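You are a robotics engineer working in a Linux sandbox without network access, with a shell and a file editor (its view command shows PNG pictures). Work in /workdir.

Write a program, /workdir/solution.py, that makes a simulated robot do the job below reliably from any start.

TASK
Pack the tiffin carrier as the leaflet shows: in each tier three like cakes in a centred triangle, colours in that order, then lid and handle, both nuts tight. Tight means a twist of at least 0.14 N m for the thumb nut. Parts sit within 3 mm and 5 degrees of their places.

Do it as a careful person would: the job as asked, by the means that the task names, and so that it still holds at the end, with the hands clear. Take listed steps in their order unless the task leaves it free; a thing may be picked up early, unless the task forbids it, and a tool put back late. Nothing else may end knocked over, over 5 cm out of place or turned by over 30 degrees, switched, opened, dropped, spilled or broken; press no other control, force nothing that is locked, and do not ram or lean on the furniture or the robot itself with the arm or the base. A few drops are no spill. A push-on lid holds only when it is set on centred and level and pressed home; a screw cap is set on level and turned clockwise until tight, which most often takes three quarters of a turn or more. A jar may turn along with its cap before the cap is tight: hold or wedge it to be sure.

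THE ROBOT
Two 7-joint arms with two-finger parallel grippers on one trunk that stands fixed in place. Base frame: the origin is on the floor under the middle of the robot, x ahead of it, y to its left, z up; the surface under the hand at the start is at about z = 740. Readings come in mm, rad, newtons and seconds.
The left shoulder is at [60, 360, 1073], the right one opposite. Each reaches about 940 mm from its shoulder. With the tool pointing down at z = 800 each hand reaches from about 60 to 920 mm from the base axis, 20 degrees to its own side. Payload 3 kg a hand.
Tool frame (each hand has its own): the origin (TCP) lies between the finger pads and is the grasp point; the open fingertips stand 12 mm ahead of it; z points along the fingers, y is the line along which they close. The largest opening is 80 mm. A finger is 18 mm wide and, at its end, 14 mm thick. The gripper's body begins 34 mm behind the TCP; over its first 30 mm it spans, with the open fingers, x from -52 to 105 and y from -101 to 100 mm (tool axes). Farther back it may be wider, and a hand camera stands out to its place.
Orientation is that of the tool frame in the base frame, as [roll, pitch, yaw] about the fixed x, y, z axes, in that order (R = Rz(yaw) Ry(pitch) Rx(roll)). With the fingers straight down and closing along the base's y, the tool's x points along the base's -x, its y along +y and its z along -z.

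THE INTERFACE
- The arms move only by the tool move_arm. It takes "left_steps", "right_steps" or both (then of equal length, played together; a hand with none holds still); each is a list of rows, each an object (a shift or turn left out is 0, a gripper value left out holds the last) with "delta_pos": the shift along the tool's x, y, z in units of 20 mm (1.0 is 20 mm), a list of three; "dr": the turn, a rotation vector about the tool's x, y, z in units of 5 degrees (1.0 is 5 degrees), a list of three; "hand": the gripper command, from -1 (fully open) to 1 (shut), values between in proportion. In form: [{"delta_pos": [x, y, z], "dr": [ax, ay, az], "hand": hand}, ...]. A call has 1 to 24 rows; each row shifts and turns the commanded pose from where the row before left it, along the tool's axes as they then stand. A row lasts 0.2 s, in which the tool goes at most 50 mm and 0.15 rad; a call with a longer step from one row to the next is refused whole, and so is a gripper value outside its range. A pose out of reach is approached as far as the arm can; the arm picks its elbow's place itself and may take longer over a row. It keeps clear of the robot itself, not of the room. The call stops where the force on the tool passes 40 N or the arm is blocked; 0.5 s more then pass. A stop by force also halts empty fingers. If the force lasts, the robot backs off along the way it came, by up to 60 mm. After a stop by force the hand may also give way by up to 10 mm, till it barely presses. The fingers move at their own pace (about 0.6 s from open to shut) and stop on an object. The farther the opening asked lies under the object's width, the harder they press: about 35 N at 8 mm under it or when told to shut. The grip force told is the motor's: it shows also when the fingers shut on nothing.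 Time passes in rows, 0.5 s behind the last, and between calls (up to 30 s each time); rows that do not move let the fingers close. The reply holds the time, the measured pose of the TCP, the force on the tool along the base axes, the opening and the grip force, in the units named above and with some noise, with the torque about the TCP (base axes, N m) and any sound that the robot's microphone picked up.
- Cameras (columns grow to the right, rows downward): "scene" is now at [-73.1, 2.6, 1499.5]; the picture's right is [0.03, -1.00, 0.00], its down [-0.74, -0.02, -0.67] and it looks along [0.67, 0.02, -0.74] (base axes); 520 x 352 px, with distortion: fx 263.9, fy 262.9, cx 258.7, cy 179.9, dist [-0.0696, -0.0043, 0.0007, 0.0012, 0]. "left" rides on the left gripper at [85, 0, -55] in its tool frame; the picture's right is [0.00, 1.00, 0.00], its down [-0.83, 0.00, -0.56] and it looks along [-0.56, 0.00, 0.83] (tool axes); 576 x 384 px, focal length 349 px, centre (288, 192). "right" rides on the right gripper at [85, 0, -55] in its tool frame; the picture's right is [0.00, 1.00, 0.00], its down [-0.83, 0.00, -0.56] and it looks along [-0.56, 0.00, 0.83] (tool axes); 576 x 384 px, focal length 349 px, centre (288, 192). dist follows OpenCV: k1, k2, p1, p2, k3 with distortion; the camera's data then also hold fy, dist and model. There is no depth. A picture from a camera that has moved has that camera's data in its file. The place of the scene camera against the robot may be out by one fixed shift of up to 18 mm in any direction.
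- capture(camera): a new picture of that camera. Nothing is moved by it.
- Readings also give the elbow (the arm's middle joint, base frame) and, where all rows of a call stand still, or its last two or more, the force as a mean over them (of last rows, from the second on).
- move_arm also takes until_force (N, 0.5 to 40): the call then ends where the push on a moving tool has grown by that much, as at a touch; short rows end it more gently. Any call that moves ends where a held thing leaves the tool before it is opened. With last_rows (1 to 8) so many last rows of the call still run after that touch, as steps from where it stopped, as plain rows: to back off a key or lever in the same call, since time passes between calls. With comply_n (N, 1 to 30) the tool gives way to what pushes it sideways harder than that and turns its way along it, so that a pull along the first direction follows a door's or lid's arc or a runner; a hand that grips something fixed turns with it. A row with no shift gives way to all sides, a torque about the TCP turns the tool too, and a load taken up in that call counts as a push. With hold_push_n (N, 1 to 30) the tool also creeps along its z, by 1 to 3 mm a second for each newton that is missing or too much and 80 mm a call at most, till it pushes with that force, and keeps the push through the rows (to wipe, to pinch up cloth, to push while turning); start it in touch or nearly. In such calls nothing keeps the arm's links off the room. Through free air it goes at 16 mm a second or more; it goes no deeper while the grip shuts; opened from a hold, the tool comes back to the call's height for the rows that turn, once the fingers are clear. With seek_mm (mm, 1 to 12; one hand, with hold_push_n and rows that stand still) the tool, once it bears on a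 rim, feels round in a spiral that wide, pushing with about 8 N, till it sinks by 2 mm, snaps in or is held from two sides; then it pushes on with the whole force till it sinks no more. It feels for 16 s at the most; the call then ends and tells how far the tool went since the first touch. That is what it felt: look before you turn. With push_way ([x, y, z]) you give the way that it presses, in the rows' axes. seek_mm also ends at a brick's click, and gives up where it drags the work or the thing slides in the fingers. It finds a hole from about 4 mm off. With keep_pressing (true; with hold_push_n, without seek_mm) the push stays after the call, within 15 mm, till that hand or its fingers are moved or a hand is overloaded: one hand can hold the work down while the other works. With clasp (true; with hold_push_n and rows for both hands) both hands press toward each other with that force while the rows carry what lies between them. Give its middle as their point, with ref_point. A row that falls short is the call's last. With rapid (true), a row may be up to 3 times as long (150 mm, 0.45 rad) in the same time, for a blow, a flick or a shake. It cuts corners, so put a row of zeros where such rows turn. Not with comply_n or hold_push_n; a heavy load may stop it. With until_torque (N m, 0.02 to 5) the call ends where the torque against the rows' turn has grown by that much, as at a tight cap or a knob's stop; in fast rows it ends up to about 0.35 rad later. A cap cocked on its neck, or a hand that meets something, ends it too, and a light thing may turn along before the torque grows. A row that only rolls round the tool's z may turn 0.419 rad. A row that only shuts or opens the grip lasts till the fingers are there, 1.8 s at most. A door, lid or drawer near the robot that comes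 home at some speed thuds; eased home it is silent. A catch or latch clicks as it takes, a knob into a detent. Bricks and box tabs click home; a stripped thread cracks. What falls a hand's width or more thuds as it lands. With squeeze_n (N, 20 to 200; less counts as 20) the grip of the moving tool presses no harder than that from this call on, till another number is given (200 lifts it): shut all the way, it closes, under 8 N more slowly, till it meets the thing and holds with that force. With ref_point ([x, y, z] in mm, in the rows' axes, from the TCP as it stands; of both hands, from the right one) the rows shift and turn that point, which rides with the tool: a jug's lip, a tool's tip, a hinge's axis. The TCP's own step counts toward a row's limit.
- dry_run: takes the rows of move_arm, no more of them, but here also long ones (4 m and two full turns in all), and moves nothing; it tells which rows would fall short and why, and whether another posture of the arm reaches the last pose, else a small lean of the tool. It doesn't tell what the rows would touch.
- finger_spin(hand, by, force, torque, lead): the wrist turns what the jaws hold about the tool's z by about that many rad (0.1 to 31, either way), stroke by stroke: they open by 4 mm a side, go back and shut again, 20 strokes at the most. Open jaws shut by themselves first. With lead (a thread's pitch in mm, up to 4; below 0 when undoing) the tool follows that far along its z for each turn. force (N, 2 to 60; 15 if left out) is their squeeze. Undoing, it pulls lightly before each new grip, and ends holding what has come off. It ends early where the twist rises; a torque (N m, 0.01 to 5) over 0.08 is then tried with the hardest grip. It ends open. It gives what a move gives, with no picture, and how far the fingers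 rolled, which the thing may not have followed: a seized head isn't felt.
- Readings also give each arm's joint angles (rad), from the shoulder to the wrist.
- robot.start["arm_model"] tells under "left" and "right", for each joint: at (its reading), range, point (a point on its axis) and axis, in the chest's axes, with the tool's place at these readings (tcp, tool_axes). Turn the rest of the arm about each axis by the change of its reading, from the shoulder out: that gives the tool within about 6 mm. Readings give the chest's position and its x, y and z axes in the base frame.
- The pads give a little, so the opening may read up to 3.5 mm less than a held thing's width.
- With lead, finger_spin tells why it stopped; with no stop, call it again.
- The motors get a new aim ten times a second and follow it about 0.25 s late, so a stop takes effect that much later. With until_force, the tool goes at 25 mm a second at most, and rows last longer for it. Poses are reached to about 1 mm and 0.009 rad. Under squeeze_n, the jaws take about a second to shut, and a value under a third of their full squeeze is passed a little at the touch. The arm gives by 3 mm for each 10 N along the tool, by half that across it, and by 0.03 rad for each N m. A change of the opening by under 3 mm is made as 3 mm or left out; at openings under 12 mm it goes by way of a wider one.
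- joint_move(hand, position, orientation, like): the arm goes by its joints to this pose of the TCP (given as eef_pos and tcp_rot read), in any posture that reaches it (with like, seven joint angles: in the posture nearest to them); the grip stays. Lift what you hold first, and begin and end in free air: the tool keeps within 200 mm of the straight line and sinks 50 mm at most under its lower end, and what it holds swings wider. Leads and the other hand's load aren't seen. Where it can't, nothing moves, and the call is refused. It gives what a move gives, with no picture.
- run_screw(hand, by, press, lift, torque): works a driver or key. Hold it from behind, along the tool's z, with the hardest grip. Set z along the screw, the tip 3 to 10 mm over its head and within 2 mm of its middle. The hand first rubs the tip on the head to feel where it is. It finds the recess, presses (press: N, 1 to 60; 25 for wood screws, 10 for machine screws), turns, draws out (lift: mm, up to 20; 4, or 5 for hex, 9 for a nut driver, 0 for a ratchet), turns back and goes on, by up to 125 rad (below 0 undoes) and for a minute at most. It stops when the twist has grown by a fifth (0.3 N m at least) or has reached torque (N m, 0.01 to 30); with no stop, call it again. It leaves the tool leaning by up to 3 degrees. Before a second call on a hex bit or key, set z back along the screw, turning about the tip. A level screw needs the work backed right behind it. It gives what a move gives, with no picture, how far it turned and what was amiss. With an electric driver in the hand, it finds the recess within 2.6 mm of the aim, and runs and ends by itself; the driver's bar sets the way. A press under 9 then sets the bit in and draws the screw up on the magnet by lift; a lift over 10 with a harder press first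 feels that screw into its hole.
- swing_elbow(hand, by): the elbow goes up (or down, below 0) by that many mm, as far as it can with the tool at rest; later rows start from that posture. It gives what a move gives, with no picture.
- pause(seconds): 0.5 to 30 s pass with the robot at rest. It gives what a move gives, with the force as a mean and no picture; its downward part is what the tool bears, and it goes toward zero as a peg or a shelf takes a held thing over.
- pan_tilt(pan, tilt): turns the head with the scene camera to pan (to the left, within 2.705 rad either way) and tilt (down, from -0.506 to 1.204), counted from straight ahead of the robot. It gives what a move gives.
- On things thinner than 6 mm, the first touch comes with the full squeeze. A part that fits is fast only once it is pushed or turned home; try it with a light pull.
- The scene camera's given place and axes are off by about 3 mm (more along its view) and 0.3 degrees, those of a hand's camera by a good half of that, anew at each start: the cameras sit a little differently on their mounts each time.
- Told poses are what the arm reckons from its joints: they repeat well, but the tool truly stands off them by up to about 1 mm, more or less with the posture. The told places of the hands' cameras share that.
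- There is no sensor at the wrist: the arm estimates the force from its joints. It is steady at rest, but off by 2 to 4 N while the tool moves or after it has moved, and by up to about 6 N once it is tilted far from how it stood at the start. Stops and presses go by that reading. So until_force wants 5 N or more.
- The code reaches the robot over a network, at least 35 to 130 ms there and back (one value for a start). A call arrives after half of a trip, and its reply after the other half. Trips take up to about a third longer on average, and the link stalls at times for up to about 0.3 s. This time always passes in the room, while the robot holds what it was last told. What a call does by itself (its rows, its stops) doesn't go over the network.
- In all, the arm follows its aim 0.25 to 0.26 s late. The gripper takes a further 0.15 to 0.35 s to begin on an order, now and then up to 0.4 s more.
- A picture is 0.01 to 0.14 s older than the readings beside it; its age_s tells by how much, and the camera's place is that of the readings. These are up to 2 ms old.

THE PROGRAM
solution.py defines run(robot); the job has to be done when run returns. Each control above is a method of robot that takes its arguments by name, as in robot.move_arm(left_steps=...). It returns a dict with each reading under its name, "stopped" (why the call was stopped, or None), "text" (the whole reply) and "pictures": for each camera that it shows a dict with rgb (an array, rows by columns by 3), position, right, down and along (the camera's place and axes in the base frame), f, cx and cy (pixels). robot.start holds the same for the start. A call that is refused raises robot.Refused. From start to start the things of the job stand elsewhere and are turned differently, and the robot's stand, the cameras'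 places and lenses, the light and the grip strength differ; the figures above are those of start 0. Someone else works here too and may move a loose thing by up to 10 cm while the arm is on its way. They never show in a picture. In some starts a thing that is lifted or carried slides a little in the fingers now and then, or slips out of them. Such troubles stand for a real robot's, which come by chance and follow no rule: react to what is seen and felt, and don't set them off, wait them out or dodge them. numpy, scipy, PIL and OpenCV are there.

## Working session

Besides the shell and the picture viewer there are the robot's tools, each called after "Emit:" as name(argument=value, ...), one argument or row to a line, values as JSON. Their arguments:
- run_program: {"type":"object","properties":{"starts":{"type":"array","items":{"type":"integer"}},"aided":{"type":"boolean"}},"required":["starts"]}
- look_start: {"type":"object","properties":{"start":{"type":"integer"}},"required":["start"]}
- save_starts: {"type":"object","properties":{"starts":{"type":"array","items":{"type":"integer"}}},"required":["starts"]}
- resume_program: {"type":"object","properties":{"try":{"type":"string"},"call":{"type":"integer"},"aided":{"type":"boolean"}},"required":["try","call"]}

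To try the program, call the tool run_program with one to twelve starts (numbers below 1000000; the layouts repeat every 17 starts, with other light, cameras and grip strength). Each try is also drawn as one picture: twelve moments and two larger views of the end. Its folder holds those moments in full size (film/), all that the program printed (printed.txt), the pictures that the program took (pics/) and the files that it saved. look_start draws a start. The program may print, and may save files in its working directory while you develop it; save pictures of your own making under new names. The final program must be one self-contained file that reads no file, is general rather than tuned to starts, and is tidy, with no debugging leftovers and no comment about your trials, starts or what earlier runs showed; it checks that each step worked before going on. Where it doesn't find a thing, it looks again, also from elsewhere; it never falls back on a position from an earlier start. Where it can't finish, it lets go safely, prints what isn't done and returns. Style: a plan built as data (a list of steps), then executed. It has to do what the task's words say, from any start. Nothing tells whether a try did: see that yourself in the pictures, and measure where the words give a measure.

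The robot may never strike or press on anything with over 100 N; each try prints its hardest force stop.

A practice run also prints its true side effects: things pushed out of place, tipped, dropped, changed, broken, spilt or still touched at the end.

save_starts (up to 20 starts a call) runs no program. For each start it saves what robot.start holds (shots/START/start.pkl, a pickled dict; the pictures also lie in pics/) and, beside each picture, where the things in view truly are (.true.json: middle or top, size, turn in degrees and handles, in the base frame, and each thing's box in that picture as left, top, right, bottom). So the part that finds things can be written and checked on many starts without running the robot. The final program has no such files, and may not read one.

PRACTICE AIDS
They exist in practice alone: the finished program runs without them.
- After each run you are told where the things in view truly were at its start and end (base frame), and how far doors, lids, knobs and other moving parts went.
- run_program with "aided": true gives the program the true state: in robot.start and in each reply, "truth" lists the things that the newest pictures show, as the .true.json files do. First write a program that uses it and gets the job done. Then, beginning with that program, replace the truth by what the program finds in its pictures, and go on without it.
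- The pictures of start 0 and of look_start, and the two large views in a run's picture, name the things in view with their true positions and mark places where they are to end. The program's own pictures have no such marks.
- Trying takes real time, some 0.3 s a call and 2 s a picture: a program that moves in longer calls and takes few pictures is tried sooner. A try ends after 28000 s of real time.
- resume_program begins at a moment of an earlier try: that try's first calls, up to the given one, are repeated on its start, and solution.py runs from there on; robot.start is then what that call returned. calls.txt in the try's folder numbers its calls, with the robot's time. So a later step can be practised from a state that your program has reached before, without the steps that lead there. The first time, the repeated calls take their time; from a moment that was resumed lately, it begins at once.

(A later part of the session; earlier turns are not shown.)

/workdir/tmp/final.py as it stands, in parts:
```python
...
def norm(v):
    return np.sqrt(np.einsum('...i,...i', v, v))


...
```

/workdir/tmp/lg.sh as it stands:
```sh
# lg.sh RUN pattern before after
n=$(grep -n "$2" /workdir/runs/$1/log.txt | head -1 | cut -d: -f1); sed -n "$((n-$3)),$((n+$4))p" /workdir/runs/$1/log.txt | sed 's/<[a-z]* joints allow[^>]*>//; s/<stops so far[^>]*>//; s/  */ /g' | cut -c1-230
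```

```bash
cd /workdir; cat dev/p3_fit.py
```

```text
# ---------------------------------------------------------------- measuring in pictures

TABLE_COLOUR = vec(122, 88, 65)


def colour_balance(view):
    """Gains that give the table, the commonest reddish thing in the space before the robot, its usual brown."""
    spots = np.array([(x, y, TABLE) for x in range(500, 850, 6) for y in range(-520, 560, 6)])
    colours = view.sample(view.rgb, view.project(spots))[view.shows(spots)] + 1
    colours = colours[colours[:, 0] > colours[:, 1]]
    if len(colours) < 100:
        return vec(1, 1, 1)
    tones = np.log(np.c_[colours[:, ::2] / colours[:, 1:2], np.cbrt(colours[:, 1])])
    commonest = tones[cKDTree(tones).query_ball_point(tones, 0.1, return_length=True).argmax()]
    return TABLE_COLOUR / np.median(colours[norm(tones - commonest) < 0.15], 0)


class View:
    """A hand camera's picture; `mount` corrects the camera's told place on the hand."""

    def __init__(self, picture, tool, gap, mount, balance):
        self.tool, self.gap = tool, gap
        self.focus, self.centre = picture['f'], vec(picture['cx'], picture['cy']) - 0.5
        told = np.eye(4)
        told[:3] = np.c_[picture['right'], picture['down'], picture['along'], picture['position']]
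        self.camera = tool @ nudged(inverse(tool) @ told, mount)
        # An overexposed channel is taken to be the brightest one, and may be brighter still.
        levels, self.overexposed = np.float32(picture['rgb'] * balance), picture['rgb'] > 250
        self.rgb = cv2.GaussianBlur(np.where(self.overexposed, levels.max(2, keepdims=True), levels), (0, 0), 0.7)
        self.open = self.beside_fingers()

    def beside_fingers(self):
        mask = np.ones(self.rgb.shape[:2], np.uint8)
        for centre, half, _ in finger_shape(self.gap):
            corners = centre + (half + 1.2) * np.array(list(itertools.product((-1, 1), repeat=3)))
            pixels = self.project(carried(self.tool, corners))
            cv2.fillConvexPoly(mask, cv2.convexHull(pixels.round().astype(np.int32)), 0)
        mask[:3] = mask[-3:] = mask[:, :3] = mask[:, -3:] = 0
        return mask

    @property
    def eye(self):
        return self.camera[:3, 3]

    def steepness(self):
        """A weight for each pixel: high where it looks straight down, zero behind the fingers."""
        rows, columns = np.indices(self.open.shape)
        rays = np.dstack([columns - self.centre[0], rows - self.centre[1], np.full(rows.shape, self.focus)])
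        return np.float32(self.open * np.maximum(-unit(rays) @ self.camera[2, :3], 0) ** 6)

    def chroma(self):
        rgb = self.rgb + 4
        return np.dstack([np.log(rgb[..., ::2] / rgb[..., 1:2]), rgb[..., 1]])

    def colour_mask(self, colour):
        (low, high), doubt = COLOURS[colour], np.float32(0.15) * self.overexposed
        return ((self.chroma + doubt[..., [0, 2, 1]] >= low) & (self.chroma - doubt[..., 1:2] <= high)).all(2)

    def project(self, points):
        local = (points - self.eye) @ self.camera[:3, :3]
        return local[..., :2] / np.maximum(local[..., 2:], 1.0) * self.focus + self.centre

    def sample(self, image, pixels):
        flat = pixels.reshape(-1, 2).astype(np.float32)
        grid = np.resize(flat, (len(flat) // 512 + 1, 512, 2))
        values = cv2.remap(image, grid, None, cv2.INTER_LINEAR)
        return values.reshape(-1, *image.shape[2:])[:len(flat)].reshape(*pixels.shape[:-1], *image.shape[2:])

    def shows(self, points, screens=()):
        """Which points lie in the picture, behind neither the fingers nor the screening things."""
        pixels = self.project(points)
        shown = ((pixels > 3) & (pixels < vec(*self.open.shape[::-1]) - 4)).all(1)
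        shapes = [(thing.kind.shape, thing.pose, 0.5 + 3 * thing.kind.roughness) for thing in screens]
        for shape, where, shrink in [(finger_shape(self.gap), self.tool, -0.8), *shapes]:
            local = inverse(where)
            shown[shown] = ~hidden_by(shape, carried(local, points[shown]), carried(local, self.eye), shrink)
        return shown

    def edges_of(self, thing, screens=()):
        """The thing's edge points that this view can show, in its own frame, with tangents and tints."""
        edges = thing.kind.edges(carried(inverse(thing.pose), self.eye))
        points, tangents = (np.vstack([edge[k] for edge in edges]) for k in (0, 1))
        tints = np.vstack([np.tile(edge.tint, (len(edge.points), 1)) for edge in edges])
        shown = self.shows(carried(thing.pose, points), screens)
        return points[shown], tangents[shown], tints[shown]

    def normals(self, points, tangents):
        along = unit(self.project(points + 0.1 * tangents) - self.project(points))
        return np.stack([-along[..., 1], along[..., 0]], -1)

    def contrast(self, pixels, normals, tints, blur=0.0):
        """How much the colour steps across edges at these pixels."""
        image = cv2.GaussianBlur(self.rgb, (0, 0), blur) if blur > 0.75 else self.rgb
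        across = max(0.75, 1.5 * blur) * normals
        step = self.sample(image, pixels - across) - self.sample(image, pixels + across)
        return np.where(tints.any(-1), (step * tints).sum(-1), norm(step))

    def find_edges(self, points, tangents, tints, reach, blur=0.0):
        """For each model point the best edge within `reach` pixels: place, normal and trust."""
        pixels, normals = self.project(points), self.normals(points, tangents)
        offsets = np.arange(-reach - 0.5, reach + 0.6, 0.5)
        probes = pixels + offsets[:, None, None] * normals
        aside = normals[:, ::-1] * (1, -1)
        strength = self.contrast(np.array([probes - aside, probes, probes + aside]), normals, tints, blur).mean(0)
        before, middle, after = strength[:-2], strength[1:-1], strength[2:]
        merit = ((middle >= before) & (middle > after) & (middle > 5)) * np.sqrt(np.abs(middle))
        merit *= np.exp(-0.7 * (offsets[1:-1, None] / reach) ** 2)
        best = merit.argmax(0), np.arange(len(points))
        before, middle, after = before[best], middle[best], after[best]
        offset = offsets[1:-1][best[0]] + 0.25 * (after - before) / np.maximum(2 * middle - before - after, 1e-6)
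        trust = (merit[best] > 0) * np.clip(middle / 25, 0, 1)
        return pixels + np.clip(offset, -reach, reach)[:, None] * normals, normals, trust


def span(limit, step):
    count = math.ceil(limit / step)
    return np.arange(-count, count + 1) * step


def edge_scores(thing, twists, views, screens, blur=0.0):
    """How well the thing's edges stand out in the views when it is moved by each of the twists."""
    turns = (Rotation.from_rotvec(twists[:, 3:]).as_matrix() @ thing.pose[:3, :3]).transpose(0, 2, 1)
    scores = np.zeros(len(twists))
    for view in views:
        points, tangents, tints = view.edges_of(thing, {thing, *screens})
        if len(points):
            world = points @ turns + (thing.place + twists[:, :3])[:, None]
            pixels = view.project(world)
            contrast = view.contrast(pixels, view.normals(world, tangents @ turns), tints, blur)
            scores += (np.clip(contrast, -10, 30) * view.sample(view.open, pixels)).sum(1)
    return scores


def search(thing, views, screens=(), side=0.0, yaw=0.0, pivot=None):
    """Moves a standing thing, within these limits, to where its edges stand out best."""
    step = max(side / 10, 1.5 * min(norm(thing.place - view.eye) / view.focus for view in views))
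    ranges = span(side, step), span(side, step), span(math.radians(yaw), step / thing.kind.radius)
    twists = np.array([(x, y, 0, 0, 0, turn) for x, y, turn in itertools.product(*ranges)])
    if pivot is not None:
        twists[:, :3] += Rotation.from_rotvec(twists[:, 3:]).apply(thing.place - pivot) + pivot - thing.place
    thing.pose = nudged(thing.pose, twists[edge_scores(thing, twists, views, screens).argmax()])


def common_shift(things, view, screens, side):
    """The shift over the table, up to `side`, that makes the edges of all these things stand out best."""
    twists = np.array([(x, y, 0, 0, 0, 0) for x, y in itertools.product(span(side, side / 10), repeat=2)])
    return twists[sum(edge_scores(thing, twists, [view], screens) for thing in things).argmax(), :3]


def search_in_hand(thing, view, play):
    """Moves a held thing to where its edges stand out best, by random trials from coarse to fine.

    `play` is how far it may have slid along the tool's three axes and turned about them.
    """
    chance, axes, lever = np.random.default_rng(0), view.tool[:3, :3], thing.place - place_of(view.tool)
    freedom = np.r_[play[:3], np.radians(play[3:])]
    slides = chance.uniform(-1, 1, (1500, 6)) * freedom
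    for blur in (6, 4, 2.5, 1.5):
        turns = slides[:, 3:] @ axes.T
        twists = np.c_[slides[:, :3] @ axes.T + Rotation.from_rotvec(turns).apply(lever) - lever, turns]
        best = np.argsort(-edge_scores(thing, twists, [view], (), blur))[:20]
        variations = chance.normal(0, blur / 40, (600, 6)) * freedom
        slides = np.vstack([slides[best], np.repeat(slides[best], 30, 0) + variations])
    thing.pose = nudged(thing.pose, twists[best[0]])


def fit(freedom, views, screens=(), reaches=(4, 3, 2, 1.5, 1.5), view_spread=0.1, mount_spread=1e-3, drifts=()):
    """Fits things' edges to the views by robust least squares.

    `freedom` gives for each thing how far it may be off: sideways, in height, in tilt and in yaw.
    Each view may shift on its own by about view_spread, and all together on the hand by about
    mount_spread; the twist of that common shift is returned. `drifts` are first guesses of the views' shifts.
    """
    things = list(freedom)
    camera_spread = np.r_[1, 1, 1, np.radians([0.12] * 3)]
    spread = np.concatenate([np.r_[side, side, height, np.radians([tilt, tilt, yaw if thing.kind.period else 1e-3])]
                             for thing, (side, height, tilt, yaw) in freedom.items()]
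                            + [camera_spread * view_spread] * len(views) + [camera_spread * mount_spread])
    total, cameras = np.zeros(len(spread)), [view.camera for view in views]
    for view, own, drift in zip(views, total.reshape(-1, 6)[len(things):], drifts):
        view.camera, own[:3] = shifted(view.camera, drift), drift
    for round_number, reach in enumerate(reaches):
        if round_number in (0, 2):
            models = [(t, v, *view.edges_of(thing, {*things, *screens}))
                      for t, thing in enumerate(things) for v, view in enumerate(views)]
        matches = []
        for t, v, points, tangents, tints in models:
            if len(points):
                thing, view = things[t], views[v]
                world = carried(thing.pose, points)
                slack = (thing.kind.roughness + 0.1) * view.focus / np.median(norm(world - view.eye))
                found = view.find_edges(world, tangents @ thing.pose[:3, :3].T, tints, reach + 2 * slack, slack)
                matches.append((t, v, points, slack, *found))
        for _ in range(3):
            matrix, pull = np.diag(spread ** -2.0), -total / spread ** 2
            hits, counts = np.zeros((2, len(things)))
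            for t, v, points, slack, targets, normals, trust in matches:
                view, world = views[v], carried(things[t].pose, points)
                pixels = view.project(world)
                miss = ((targets - pixels) * normals).sum(1)
                slope = np.c_[normals * view.focus, -((pixels - view.centre) * normals).sum(1)]
                slope = slope / ((world - view.eye) @ view.camera[:3, 2])[:, None] @ view.camera[:3, :3].T
                lever = np.cross(world - view.eye, slope)
                rows = np.zeros((len(world), len(spread) // 6, 6))
                rows[:, t] = np.c_[slope, np.cross(world - things[t].place, slope)]
                rows[:, len(things) + v] = -np.c_[slope, lever]
                rows[:, -1] = -np.c_[slope @ view.tool[:3, :3], lever @ view.tool[:3, :3]]
                rows = rows.reshape(len(world), -1)
                weight = trust / (1 + (miss / (0.3 * reach + 2 * slack)) ** 2) ** 2 / (1 + slack ** 2)
                matrix += rows.T @ (rows * weight[:, None])
                pull += rows.T @ (weight * miss)
                hits[t] += ((np.abs(miss) < 1 + 1.5 * slack) & (trust > 0.3)).sum()
                counts[t] += len(miss)
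            step = np.linalg.solve(matrix, pull)
            total += step
            twists = step.reshape(-1, 6)
            for thing, twist, hit, count in zip(things, twists, hits, counts):
                thing.pose, thing.support, thing.seen = nudged(thing.pose, twist), hit / max(count, 1), int(hit)
            for view, twist in zip(views, twists[len(things):]):
                view.camera = nudged(view.camera, twist + (twists[-1].reshape(2, 3) @ view.tool[:3, :3].T).ravel())
    for view, camera in zip(views, cameras):
        view.fitted = view.camera  # DEV
        view.camera = camera
    return total[-6:]


class Chart:
    """Views laid over one another on a level grid, to find things by their colours."""

    CELL = 2.0

    def __init__(self, views, low, high):
        self.views, self.low = views, vec(*low[:2])
        self.size = tuple(int(cells) for cells in (vec(*high[:2]) - self.low) / self.CELL)
        self.layers = {}

    def layer(self, colour, height):
        """For each cell at that height, the share of the views that show the colour there."""
        if (colour, height) not in self.layers:
            sums = np.zeros((*self.size[::-1], 2), np.float32)
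            for view in self.views:
                plane = np.c_[self.CELL * np.eye(3)[:, :2], vec(*self.low, height) - view.eye]
                lens = np.array([[view.focus, 0, view.centre[0]], [0, view.focus, view.centre[1]], [0, 0, 1]])
                image = np.dstack([view.colour_mask(colour) * view.steepness, view.steepness])
                sums += cv2.warpPerspective(image, lens @ view.camera[:3, :3].T @ plane, self.size,
                                            flags=cv2.INTER_LINEAR | cv2.WARP_INVERSE_MAP)
            self.layers[colour, height] = sums[..., 0] / (sums[..., 1] + 1e-4)
        return self.layers[colour, height]

    def likeness(self, kind, yaw, level):
        steps = span(self.CELL * int(kind.radius / self.CELL + 12), self.CELL)
        score = 1.0
        for colour, solid, share in kind.patches:
            grid = np.stack([*np.meshgrid(steps, steps), np.full((len(steps),) * 2, solid.centre[2])], -1)
            kernel = np.float32(distance_to([solid], carried(pose(yaw=-yaw), grid)) <= 0)
            shown = cv2.filter2D(self.layer(colour, level + solid.centre[2]), -1, kernel / kernel.sum(),
                                 borderType=cv2.BORDER_CONSTANT)
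            score = score * (np.minimum(shown / share, 1) if share else 1 - shown)
        return score

    def find(self, kind, level=TABLE):
        """Yields likely things of a kind, the likeliest first."""
        scores = np.array([self.likeness(kind, yaw, level) for yaw in kind.yaws])
        best = scores.max(0)
        while best.max() > 0.35:
            row, column = np.unravel_index(best.argmax(), best.shape)
            thing = Thing(kind, pose((*(self.low + self.CELL * vec(column, row)), level),
                                     kind.yaws[scores[:, row, column].argmax()]))
            thing.likeness = best.max()  # DEV
            yield thing
            cv2.circle(best, (int(column), int(row)), int(1.4 * kind.radius / self.CELL), 0, -1)
```

```bash
cd /workdir; sed -n 405,432p runs/090_start328/notes.txt | cut -c1-220; grep -n "14[4-9][0-9]\.[0-9]" runs/090_start328/log.txt | sed 's/<[a-z]* joints allow[^>]*>//; s/<stops so far[^>]*>//; s/  */ /g' | cut -c1-250 | head -60
```

```text
        None
[142] 1365s l stroke gap 40.7 grip 0.0 Fz 3.1 1.99
        None
[142] 1377s l stroke gap 41.0 grip 0.1 Fz 0.5 1.99
        None
[142] 1389s l stroke gap 41.0 grip 0.0 Fz 2.6 1.99
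        None
[142] 1406s l stroke gap 41.0 grip 0.1 Fz 2.1 0.38
        the twist at the wrist rose to the torque asked for
[142] 1421s l stroke gap 39.8 grip 0.1 Fz 2.1 0.04
        the twist at the wrist rose to the torque asked for
[144] 1434s l nut gap 39.8 grip 0.0 Fz 1.9 thumb nut [552.43 103.02 909.99] yaw -0.9 in hand [-0.24 -0.33 60.41] tilt 0.5 sup 0.92/140
        handle [630.77 100.32 903.69] yaw -2.4 in hand [-41.62 -66.93  66.47] tilt 0.1 sup 0.85/286
[144] 1434s l staging gap 39.8 grip 0.0 Fz 1.9 thumb nut [769.68  -5.59 740.  ] yaw 0.0  tilt 0.0 sup 1.00/198
[147] 1463s l under gap 43.7 grip 0.0 Fz 1.3 thumb nut [772.38  -6.26 740.  ] yaw 0.0 in hand [-34.9    0.12  57.82] tilt 0.0 sup 1.00/198
        thumb nut [772.32  -6.04 740.13] yaw 0.0 in hand [-34.72  -0.07  57.79] tilt 0.0 sup 1.00/76
[147] 1469s l taken gap 25.4 grip 31.7 Fz 1.9 thumb nut [772.31  -6.11 740.  ] yaw 0.0 in hand [-8.16 -0.29 16.99] tilt 0.0 sup 1.00/198
        56.18
[149] 1497s l carrier gap 79.6 grip 0.0 Fz 2.6 frame [632.68 106.98 740.  ] yaw -2.7  tilt 0.0 sup 0.37/32
        lid [635.57 107.16 874.56] yaw -1.7  tilt 0.1 sup 0.07/21
        handle [634.89 106.58 903.43] yaw -1.7  tilt 0.2 sup 0.21/105
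TROUBLE 1497.0 the carrier is not where it was
[161] 1544s l carrier gap 79.6 grip 0.1 Fz 2.2 frame [656.64 105.56 740.01] yaw 5.5  tilt 0.0 sup 0.68/69
        lid [656.34 106.65 874.36] yaw 5.9  tilt 0.1 sup 0.97/275
        handle [658.13 105.53 903.5 ] yaw 5.3  tilt 0.3 sup 0.94/440
[162] 1548s l examined gap 79.6 grip 0.0 Fz 2.2 thumb nut [681.9  320.97 740.27] yaw -0.0 in hand [-10.44   1.05  93.5 ] tilt 0.0 sup 1.00/76
        thumb nut [684.14 320.79 740.74] yaw 0.0 in hand [-12.68   1.01  93.04] tilt 0.0 sup 0.62/58
        thumb nut [680.5  320.49 739.73] yaw 64.4 in hand [-9.06  0.5  94.03] tilt 0.0 sup 0.79/58
565:[144] 1441.6 l move_arm n11 -> [ 598.8 325.5 1017.9] h -3.6 t 10.1 F [-0.2 -1.1 2.5] M [0.11 0. 0.2 ] gap 39.8 grip 0.1 
566:[144] 1443.0 l move_arm n2 [80.0] -> [ 598.7 325.3 1018.1] h -3.6 t 10.1 F [-0.7 -1.2 2.1] M [ 0.09 -0.02 0.15] gap 79.7 grip 0.0 
567:[145] 1448.7 l move_arm n11 -> [742.5 -0.7 955.2] h -12.5 t 2.0 F [-1.6 -1.8 1.4] M [ 0.17 -0.1 -0.03] gap 79.7 grip 0.0 
568:[145] 1450.0 l move_arm n4 -> [743.9 0.3 866. ] h -12.5 t 2.0 F [-0.3 -2.1 2.2] M [ 0.31 0.04 -0.01] gap 79.7 grip 0.1 
569:[146] 1454.7 l move_arm n7 -> [703.2 22.4 868.5] h -45.9 t 11.5 F [-1.5 -3.5 0.9] M [ 0.53 -0.13 0.11] gap 79.7 grip 0.1 
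570:[146] 1456.7 l move_arm n7 -> [693.4 30. 867.7] h -79.6 t 20.6 F [-0.8 -1.4 1.9] M [0.07 0.05 0.06] gap 79.7 grip 0.1 
571:[146] 1458.7 l move_arm n7 -> [728.3 11.6 867.7] h -112.9 t 30.5 F [ 0.1 -0.2 2.3] M [ 0.08 -0.09 0.18] gap 79.7 grip 0.0 
572:[146] 1460.2 l move_arm n4 -> [770.4 -8.6 868.6] h -130.3 t 35.1 F [-1.7 -1.7 2.5] M [ 0.01 -0.09 0.17] gap 79.7 grip 0.0 
573:[146] 1461.4 l move_arm n3 -> [769.5 -9.3 807.4] h -130.1 t 34.7 F [-1.3 -1.7 1.1] M [ 0.21 -0.18 0.32] gap 79.7 grip 0.0 
574:[146] 1462.7 l move_arm n2 [44.0] -> [769.4 -9.3 807.4] h -130.1 t 34.7 F [-1.2 -1.7 1.3] M [ 0.21 -0.17 0.31] gap 43.7 grip 0.0 
575:[147] 1464.2 l move_arm n4 -> [770.2 -8.9 786.4] h -130.1 t 35.0 F [-0.9 -2. 2.8] M [0.26 0. 0.15] gap 43.7 grip 0.1 
576:[147] 1467.0 l move_arm n11 {'until_force': 8} -> [770.5 -8.6 757.9] h -129.7 t 35.0 F [-1.5 -1. 0.7] M [ 0.32 -0.03 0.2 ] gap 43.7 grip 0.2 
577:[147] 1468.9 l move_arm n2 [0.0] -> [770.5 -8.6 758.6] h -129.8 t 35.0 F [-1.1 -1.4 1.9] M [ 0.05 -0.02 0.08] gap 25.4 grip 31.7 
578:[147] 1470.2 l move_arm n4 -> [770.5 -8.4 783.4] h -129.8 t 35.0 F [-2.6 -2.1 2. ] M [ 0.02 -0.05 0.19] gap 25.4 grip 32.1 
579:[147] 1472.5 l move_arm n8 -> [770.1 -9.1 950.9] h -129.8 t 35.0 F [-2.1 -1.5 0.3] M [ 0.28 -0.12 0.18] gap 25.4 grip 32.3 
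580:[147] 1476.8 l move_arm n19 -> [683.2 320.4 950.6] h 0.0 t 34.9 F [-2.7 -1.7 3.7] M [ 0.08 -0.33 0.12] gap 25.4 grip 32.3 
581:[147] 1479.0 l move_arm n8 -> [682.5 320.1 783.3] h 0.5 t 35.1 F [-2.8 -1.3 3. ] M [ 0.09 -0.34 0.03] gap 25.4 grip 32.2 
582:[147] 1480.6 l move_arm n5 {'until_force': 10} -> [683.5 320.3 767.2] h 0.5 t 35.1 F [-1. -2.3 3.4] M [ 0.28 -0.2 0.07] gap 25.4 grip 32.2 
583:[147] 1483.1 l move_arm n13 {'until_force': 6} -> [684.1 320.4 758.8] h -0.0 t 35.1 F [-2.4 -0.4 1.9] M [-0.05 -0.19 0.16] gap 25.4 grip 32.2 stopped in row 10 (left hand): the force on the tool changed by as much as was asked; the commanded pose
584:[147] 1484.5 l move_arm n2 [33.0] -> [683.4 320.2 758.8] h 0.0 t 35.0 F [-2.3 -0.6 2.5] M [-0.09 -0.28 0.09] gap 33.3 grip 0.1 
585:[147] 1486.1 l move_arm n5 -> [683. 320.4 803.7] h 0.0 t 35.0 F [-1.3 -2.6 2.1] M [ 0.22 -0.09 -0.28] gap 33.3 grip 0.1 
586:[147] 1487.1 l move_arm n2 -> [682.6 320. 839.9] h 0.0 t 35.0 F [-2.4 -1.4 1.1] M [ 0.06 -0.02 -0.05] gap 33.3 grip 0.1 
587:[147] 1490.2 l move_arm n9 -> [ 639.7 97.2 1051.4] h -14.5 t 22.1 F [-1.6 -0.7 2.8] M [ 0.03 -0.09 0.11] gap 33.3 grip 0.0 
588:[147] 1492.0 l move_arm n2 -> [ 640.6 97.6 1054.4] h -14.5 t 21.8 F [-1.3 -2.7 1.5] M [ 0.34 -0.09 -0.03] gap 33.3 grip 0.1 
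589:[147] 1493.5 l move_arm n2 [80.0] -> [ 640.6 97.6 1054.5] h -14.5 t 21.8 F [-1.3 -2.4 1.5] M [ 0.32 -0.1 -0.02] gap 79.6 grip 0.0 
590:[148] 1497.0 l move_arm n14 -> [ 627.9 91.5 1054.2] h -104.2 t 22.2 F [ 0. -2.7 2.6] M [0.1 0.04 0.07] gap 79.6 grip 0.0 
```

```bash
cd /workdir; cat dev/p4_arm.py; cat dev/rec.py | head -45
```

```text
# ---------------------------------------------------------------- the arms

CAMERA_PLACE, CAMERA_AXIS = vec(85, 0, -55), unit(vec(-85, 0, 125))
UPPER_ARM, FOREARM, FULL_STRETCH, WRIST_RANGE, ELBOW_KINK = 326.6, 392.8, 713.0, 152.0, math.radians(12)
ELBOW_UP = [0.0, -0.25, 0.0, 2.2, 0.0, 1.2, 0.0]
LOAD_ALARM, TOUCH = 'held thing left', 'force on the tool'


class Trouble(Exception):
    """Something went otherwise than planned."""


def viewing_pose(target, distance, heading, lean):
    """The tool pose from which the hand's camera looks straight at the target."""
    tool = tool_pose((0, 0, 0), heading, lean)
    return shifted(tool, target - carried(tool, CAMERA_PLACE + distance * CAMERA_AXIS))


class Arm:
    """One arm with its gripper and camera; both arms share the latest readings."""

    def __init__(self, robot, side, readings):
        self.robot, self.side, self.readings = robot, side, readings
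        self.sign = 1 if side == 'left' else -1
        self.shoulder = vec(*readings['chest position']) + (60, 360 * self.sign, 0)
        self.mount, self.load, self.hold = np.zeros(6), None, None
        self.balance = colour_balance(View(readings['pictures'][side], self.pose, self.gap, self.mount, 1.0))

    def reading(self, name):
        return np.array(self.readings[f'{self.side}_{name}'], float)

    @property
    def pose(self):
        return pose(self.reading('eef_pos'), *np.degrees(self.reading('tcp_rot'))[::-1])

    @property
    def place(self):
        return self.reading('eef_pos')

    @property
    def gap(self):
        return float(self.reading('finger_gap'))

    @property
    def holding(self):
        """Whether the readings show something between the fingers."""
        return self.gap > 1.2 and self.reading('grip_force') > 0.5

    @property
    def wound_up(self):
        """Whether the upper arm has crept round its own axis, which in the end drives the shoulder to its stop."""
        return abs(self.reading('joint angles')[2]) > 0.7

    def bearing_to(self, place):
        return bearing(place - self.shoulder)

    def wrist_turn(self, tool):
        """How far the wrist is turned from the middle of its range."""
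        return wrap(heading_of(tool) - self.bearing_to(place_of(tool)) + 45 * self.sign)

    def wrist(self, tool, forearm=None):
        """The wrist's centre for a forearm that points this way; by default as near the shoulder as it can be."""
        flange, axes = carried(tool, (0, 0, -207)), tool[:3, :3]
        outward = bearing((flange - self.shoulder) @ axes)
        swerve = 0 if forearm is None else np.clip(wrap(bearing(forearm @ axes) - outward, 180), -35, 35)
        return flange - 88 * axes @ toward(outward + swerve)

    def forearms(self, tool):
        """The ways that the forearm may point, as the arm swings its elbow to either side of upright."""
        wrist = self.wrist(tool)
        stretch, outward = norm(wrist - self.shoulder), unit(wrist - self.shoulder)
        dip = math.acos(min(1.0, (stretch ** 2 + FOREARM ** 2 - UPPER_ARM ** 2) / (2 * stretch * FOREARM))) + ELBOW_KINK
        upward = unit(UP - outward[2] * outward)
        sideways = np.cross(outward, upward)
        return [math.cos(dip) * outward - math.sin(dip) * unit(upward + swing * sideways) for swing in (-0.8, 0, 0.8)]

    def forearm_clearance(self, tool, cloud):
        """The least distance from the points to the forearm, whose joint stands out on the inner side."""
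        least, wrist = np.inf, self.wrist(tool)
        tall = cloud[(cloud[:, 2] > max(TABLE + 10, wrist[2] - 110 - tilt_of(tool))) & (cloud[:, 0] < wrist[0] + 200)]
        for along in self.forearms(tool) if len(tall) else ():
            inward = self.sign * unit(np.cross(tool[:3, 2], along))
            local = (tall - self.wrist(tool, along)) @ np.c_[along, inward, np.cross(along, inward)]
            least = min(least, norm(local - np.clip(local, (-FOREARM, 0, 0), (0, 100, 0))).min())
        return least - 59 - 0.08 * tilt_of(tool)

    def ease(self, tool):
        """The margin by which the pose is within reach, in mm or degrees; below zero it is not."""
        stretch = norm(self.wrist(tool) - self.shoulder)
        return min(FULL_STRETCH - stretch, stretch - 230 - 4 * tilt_of(tool), WRIST_RANGE - abs(self.wrist_turn(tool)))

    def within_reach(self, tool, margin=4.0):
        """The pose, drawn back toward the shoulder if the arm would be stretched there."""
        excess = norm(self.wrist(tool) - self.shoulder) + margin - FULL_STRETCH
        return shifted(tool, -1.2 * max(0, excess) * toward(self.bearing_to(place_of(tool))))

    def path(self, start, end, stride):
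        """Poses from start to end in a straight line, the wrist turning the way that its range allows."""
        turn = self.wrist_turn(end) - self.wrist_turn(start)
        turn += self.bearing_to(place_of(end)) - self.bearing_to(place_of(start))
        swing = vec(*(place_of(end) - place_of(start)), 0, 0, math.radians(turn))
        tip = twist_between(np.eye(4), inverse(nudged(start, swing)) @ end)
        angle = math.degrees(norm(swing[3:]) + norm(tip[3:]))
        count = math.ceil(max(norm(swing[:3]) / stride, angle / min(7.5, 1.0 + stride / 4), 1e-3))
        shares = np.arange(1, count + 1) / count
        return [nudged(start, share * swing) @ nudged(np.eye(4), share * tip) for share in shares]

    def rows(self, target, stride):
        """The rows that lead to the target, and a row of rest."""
        poses = [self.pose, *self.path(self.pose, target, stride)]
        steps = [twist_between(np.eye(4), inverse(here) @ there) for here, there in zip(poses, poses[1:])]
        return [{'delta_pos': (s[:3] / 20).tolist(), 'dr': (np.degrees(s[3:]) / 5).tolist()} for s in steps] + [{}]

    def call(self, control, **arguments):
        try:
            reply = getattr(self.robot, control)(**arguments)
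        except self.robot.Refused as refusal:
            raise Trouble(f'{control} was refused: {refusal}') from refusal
        self.readings.update(reply)
        if self.load:
            self.load.pose = self.pose @ self.hold
        return reply

    def play(self, rows, **options):
        """Plays the rows; returns why they were cut short, or None."""
        size = math.ceil(len(rows) / math.ceil(len(rows) / 24))
        for first in range(0, len(rows), size):
            reply = self.call('move_arm', **{f'{self.side}_steps': rows[first:first + size]}, **options)
            warnings = (key for key in reply if 'out of reach' in key or 'leant on' in key)
            reason = reply['stopped'] or next(warnings, None)
            if reason:
                return reason
        return None

    def follow(self, target, stride, **options):
        """Goes straight toward the target; returns the touch that ended the move, or None."""
        for _ in range(4):
            reason = self.play(self.rows(target, stride), **options)
            false_alarm = reason and LOAD_ALARM in reason and (self.holding or not self.load or self.load.kind in CAKES)
            if not false_alarm:
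                break
        if reason and not ('until_force' in options and TOUCH in reason):
            raise Trouble(f'the {self.side} arm stopped short: {reason}')
        return reason

    def move(self, target, stride=40.0):
        for _ in range(2):
            self.follow(target, stride)
            if norm(self.place - place_of(target)) < 6:
                return
        raise Trouble(f'the {self.side} arm did not arrive')

    def settle(self, target, within=0.5):
        """Trims the pose until it is as near the target as the motors' steps allow."""
        for _ in range(5):
            error = twist_between(self.pose, target)
            if norm(error[:2]) < within and abs(error[2]) < 1 and math.degrees(norm(error[3:])) < 0.75 * within:
                return
            self.move(target, stride=8)

    def press(self, target, force, stride=3.0):
        """Goes slowly toward the target; returns whether a touch ended the move."""
        return self.follow(target, stride, until_force=force) is not None

    def unwind(self):
        self.call('joint_move', hand=self.side, position=self.place.tolist(),
                  orientation=self.reading('tcp_rot').tolist(), like=ELBOW_UP)

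    def set_gap(self, gap):
        reason = self.play([{'hand': float(np.clip(1 - gap / 40, -1, 1))}, {}])
        if reason and LOAD_ALARM not in reason:
            raise Trouble(f'the {self.side} fingers stopped: {reason}')
        if reason:
            self.await_fingers(gap)

    def await_fingers(self, gap):
        """Waits until the fingers rest, at that opening or on something."""
        for _ in range(10):
            before = self.gap
            self.call('pause', seconds=0.6)
            if abs(self.gap - before) < 0.4 and -1.5 < self.gap - gap < (np.inf if self.holding else 1.5):
                return

    def pinch(self, gap):
        """Closes on something soft until it is held lightly and steadily, a little tighter at each try.

        The jaws press hard if they meet a thing well short of the opening asked. So they come up
        to it with their shortest stroke, of 3 mm, which they make when asked for little over 2.
        """
        for opening in np.arange(gap, gap - 4, -0.8):
            self.set_gap(opening + 9)
            self.set_gap(opening + 2.7)
            self.play([{'hand': 1 - (self.gap - 2.2) / 40}, {}])
            felt = []
            for _ in range(3):
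                self.call('pause', seconds=0.6)
                felt.append((self.gap, self.reading('grip_force')))
            gaps, forces = np.transpose(felt)
            if np.ptp(gaps) < 0.4 and 0.6 < forces.mean() < 4:
                return

    def take_up(self, thing):
        """Notes how the thing now sits in the hand."""
        self.load, self.hold = thing, inverse(self.pose) @ thing.pose

    def look(self):
        picture = self.robot.capture(camera=self.side)['pictures'][self.side]
        return View(picture, self.pose, self.gap, self.mount, self.balance)


# ---- dev recording
import pickle
np.set_printoptions(suppress=True, precision=2, linewidth=170)
SHOTS = []
TAG = ['']
ROOM = []
def _look(self):
    r = self.robot.capture(camera=self.side)
    r['state'] = {k: v for k, v in self.readings.items() if k.startswith(('left_', 'right_', 'time'))}
    r['mount'], r['balance'] = self.mount.copy(), self.balance
    r['things'] = [(t.kind.name, t.pose.copy(), t in ROOM[0].packed, t is self.load) for t in ROOM[0].things] if ROOM else []
    SHOTS.append((TAG[0], self.side, r))
    return View(r['pictures'][self.side], self.pose, self.gap, self.mount, self.balance)
Arm.look = _look
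def save(): pickle.dump(SHOTS, open('shots.pkl', 'wb'))
def say(arm, tag=''):
    p = arm.pose
    print(arm.side[0], tag, place_of(p), 'h %.2f tilt %.2f' % (heading_of(p), tilt_of(p)), 'F', arm.reading('contact_force'), 'M', arm.reading('moment'), 'gap', arm.gap, 'grip', arm.reading('grip_force'), 't', arm.readings['time'], str(arm.readings['stopped'] or '')[:150])
def truth(robot, name=''):
    return [t for t in robot.capture(camera='scene')['truth'] if name in t['name']]
def show_truth(robot, name=''):
    for t in truth(robot, name): print('   ', {k: v for k, v in t.items() if k not in ('box', 'size')})
NOTES = []
def note(*a): NOTES.append(' '.join(map(str, a)))
def _fmt(x, arm):
    if isinstance(x, Thing):
        h = inverse(arm.pose) @ x.pose
        return '%s %s yaw %.1f %s tilt %.1f sup %.2f/%d' % (x.kind.name, x.place, yaw_of(x.pose), 'in hand %s' % place_of(h) if norm(place_of(h)) < 120 else '', tilt_of(x.pose), x.support, x.seen)
    return '%.2f' % x if isinstance(x, float) else str(x)
def LOG(tag, arm, *items):
    note('[%d]' % (len(SHOTS) - 1), '%.0fs' % arm.readings['time'], arm.side[0], tag, 'gap %.1f grip %.1f Fz %.1f' % (arm.gap, arm.reading('grip_force'), arm.reading('contact_force')[2]), '\n        '.join(_fmt(x, arm) for x in items))
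CALLS = []
_call = Arm.call
def _logged(self, control, **a):
    r = _call(self, control, **a)
    rows = a.get(self.side + '_steps', [])
    CALLS.append('[%d] %.1f %s %s n%d %s %s -> %s h %.1f t %.1f F %s M %s gap %.1f grip %.1f %s' % (len(SHOTS) - 1, r['time'], self.side[0], control, len(rows), [round(40 - 40 * x['hand'], 1) for x in rows if 'hand' in x] or '', {k: v for k, v in a.items() if 'steps' not in k} or '', self.place, heading_of(self.pose), tilt_of(self.pose), self.reading('contact_force'), self.reading('moment'), self.gap, self.reading('grip_force'), (r['stopped'] or '')[:110] + ''.join(' <%s: %s>' % (k, str(v)[:150]) for k, v in r.items() if not k.startswith(('left_', 'right_', 'time', 'chest', 'head', 'stopped', 'text', 'pictures', 'truth')))))
    return r
Arm.call = _logged
def save():
    pickle.dump(SHOTS, open('shots.pkl', 'wb')); open('notes.txt', 'w').write('\n'.join(NOTES) + '\n'); open('log.txt', 'w').write('\n'.join(CALLS) + '\n')
```

```bash
cd /workdir; cat > tmp/t140.py <<'EOF'
import re,glob,sys,numpy as np
for d in sorted(glob.glob('/workdir/runs/08[78]_*')+glob.glob('/workdir/runs/090_*')) if len(sys.argv)<2 else sorted(glob.glob('/workdir/runs/%s_*'%sys.argv[1])):
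    try: t=open(d+'/notes.txt').read()
    except: continue
    last=None; out=[]
    for m in re.finditer(r'\[(\d+)\] (\d+)s (\w) carrier gap [^\n]*? frame \[\s*([-\d.]+)\s+([-\d.]+)\s+([-\d.]+)\s*\] yaw ([-\d.]+)',t):
        p=np.array([float(m[4]),float(m[5])]); 
        if last is not None and np.linalg.norm(p-last)>5.5: out.append('%s@%ss %.0fmm'%(m[1],m[2],np.linalg.norm(p-last)))
        last=p
    print(d.split('/')[-1], out, [x for x in re.findall(r'(\d+s \w moved\?)',t)], re.findall(r'TROUBLE (\S+) ([^\n]{0,50})',t))
EOF
python3 tmp/t140.py; grep -n -B12 -A14 "TROUBLE" runs/090_start326/notes.txt | cut -c1-200
```

```text
087_start300 [] [] []
087_start301 [] [] []
087_start302 [] [] []
087_start303 [] [] []
087_start304 [] [] []
087_start305 [] [] []
087_start306 [] [] []
087_start307 [] [] []
087_start308 [] [] []
087_start309 [] [] [('210.1', 'there is no way to fetch the thumb nut')]
087_start310 [] [] []
087_start311 [] [] [('123.1', 'the left arm stopped short: stopped in row 2 (left')]
088_start312 [] [] []
088_start313 [] [] [('1072.8', 'the left arm stopped short: stopped in row 5 (left')]
088_start314 [] [] []
088_start315 [] [] [('1477.0', 'the left arm stopped short: stopped in row 7 (left'), ('1962.1', 'the right arm stopped short: stopped in row 4 (rig')]
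088_start316 [] [] []
088_start317 [] [] [('1650.7', 'the carrier is not where it was')]
088_start318 [] [] [('154.6', 'the left arm stopped short: stopped in row 2 (left')]
088_start319 [] [] [('148.9', 'the left arm stopped short: stopped in row 2 (left')]
088_start320 [] ['479s l moved?', '607s l moved?', '1902s l moved?', '2039s l moved?', '2583s l moved?', '2768s l moved?'] [('1513.0', 'no thumb nut stands ready'), ('1635.2', 'the thumb nut is not under the hand'), ('1798.8', 'the thumb nut is not under the hand'), ('1983.9', 'the thumb nut is not under the hand'), ('2124.2', 'the thumb nut is not under the hand'), ('2288.0', 'the thumb nut is not under the hand'), ('2406.6', 'the thumb nut is not under the hand'), ('2526.4', 'the thumb nut is not under the hand'), ('2712.2', 'the thumb nut is not under the hand'), ('2893.6', 'the thumb nut is not under the hand')]
088_start321 [] [] []
088_start322 [] [] []
088_start323 [] [] []
090_start324 [] [] []
090_start325 [] [] []
090_start326 ['179@1923s 244mm'] [] [('1817.1', 'there is no way to fetch the thumb nut')]
090_start327 [] [] []
090_start328 ['161@1544s 24mm'] [] [('1497.0', 'the carrier is not where it was')]
090_start329 [] [] []
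090_start330 [] [] []
090_start331 [] [] []
090_start332 [] [] []
090_start333 [] [] [('1533.0', 'the left arm stopped short: stopped in row 3 (left')]
090_start334 [] [] []
090_start337 [] [] []
428-        None
429-[159] 1750s l stroke gap 40.9 grip 0.1 Fz 0.5 1.99
430-        None
431-[159] 1762s l stroke gap 40.9 grip 0.1 Fz 0.2 1.99
432-        None
433-[159] 1780s l stroke gap 41.2 grip 0.0 Fz 0.9 0.30
434-        the twist at the wrist rose to the torque asked for
435-[159] 1795s l stroke gap 41.2 grip 0.0 Fz 0.2 0.38
436-        the twist at the wrist rose to the torque asked for
437-[161] 1808s l nut gap 41.2 grip 0.1 Fz 1.4 thumb nut [554.03 162.21 910.05] yaw -38.9 in hand [ 1.18 -0.04 61.05] tilt 0.6 sup 0.97/148
438-        handle [615.64 113.25 903.41] yaw -39.7 in hand [-42.4  -65.6   67.45] tilt 0.1 sup 0.94/310
439-[161] 1808s l staging gap 41.2 grip 0.1 Fz 1.4 thumb nut [895.24 167.28 740.  ] yaw -0.0  tilt 0.0 sup 1.00/228
440:TROUBLE 1817.1 there is no way to fetch the thumb nut
441-[175] 1866s l carrier gap 80.0 grip 0.0 Fz -0.6 frame [614.86 112.73 740.31] yaw -39.3  tilt 0.0 sup 0.83/93
442-        lid [615.14 113.37 874.39] yaw -39.4  tilt 0.3 sup 0.90/256
443-        handle [615.68 113.45 902.93] yaw -39.6  tilt 0.8 sup 0.89/412
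444-[179] 1923s l carrier gap 80.0 grip 0.2 Fz 0.1 frame [591.55 355.25 740.23] yaw -38.8  tilt 0.0 sup 0.72/80
445-        lid [594.73 352.95 874.48] yaw -39.2  tilt 0.3 sup 0.96/275
446-        handle [594.34 353.69 903.5 ] yaw -39.4  tilt 0.9 sup 0.91/420
447-[180] 1927s l examined gap 80.0 grip 0.0 Fz -0.2 thumb nut [897.13 167.9  740.13] yaw 0.0 in hand [-8.53  1.09 94.85] tilt 0.0 sup 1.00/76
448-        thumb nut [901.   167.08 740.82] yaw 0.0 in hand [-12.52   1.16  95.29] tilt 0.0 sup 0.56/53
449-        thumb nut [893.68 168.4  739.65] yaw 82.9 in hand [-5.05  0.81 94.35] tilt 0.0 sup 0.66/45
450-[180] 1927s l staging gap 80.0 grip 0.0 Fz -0.2 thumb nut [897.13 167.9  740.  ] yaw 0.0 in hand [-8.49  1.09 94.98] tilt 0.0 sup 1.00/228
451-[183] 1946s l under gap 44.1 grip 0.0 Fz 0.0 thumb nut [897.02 168.07 740.  ] yaw -0.0 in hand [-36.96  -0.47  58.87] tilt 0.0 sup 1.00/228
452-        thumb nut [896.77 168.08 740.1 ] yaw -0.0 in hand [-37.09  -0.57  58.65] tilt 0.0 sup 1.00/76
453-[183] 1953s l taken gap 25.0 grip 30.7 Fz 0.6 thumb nut [896.81 168.05 740.  ] yaw -0.0 in hand [-7.94  0.18 16.55] tilt 0.0 sup 1.00/228
454-        45.31
```

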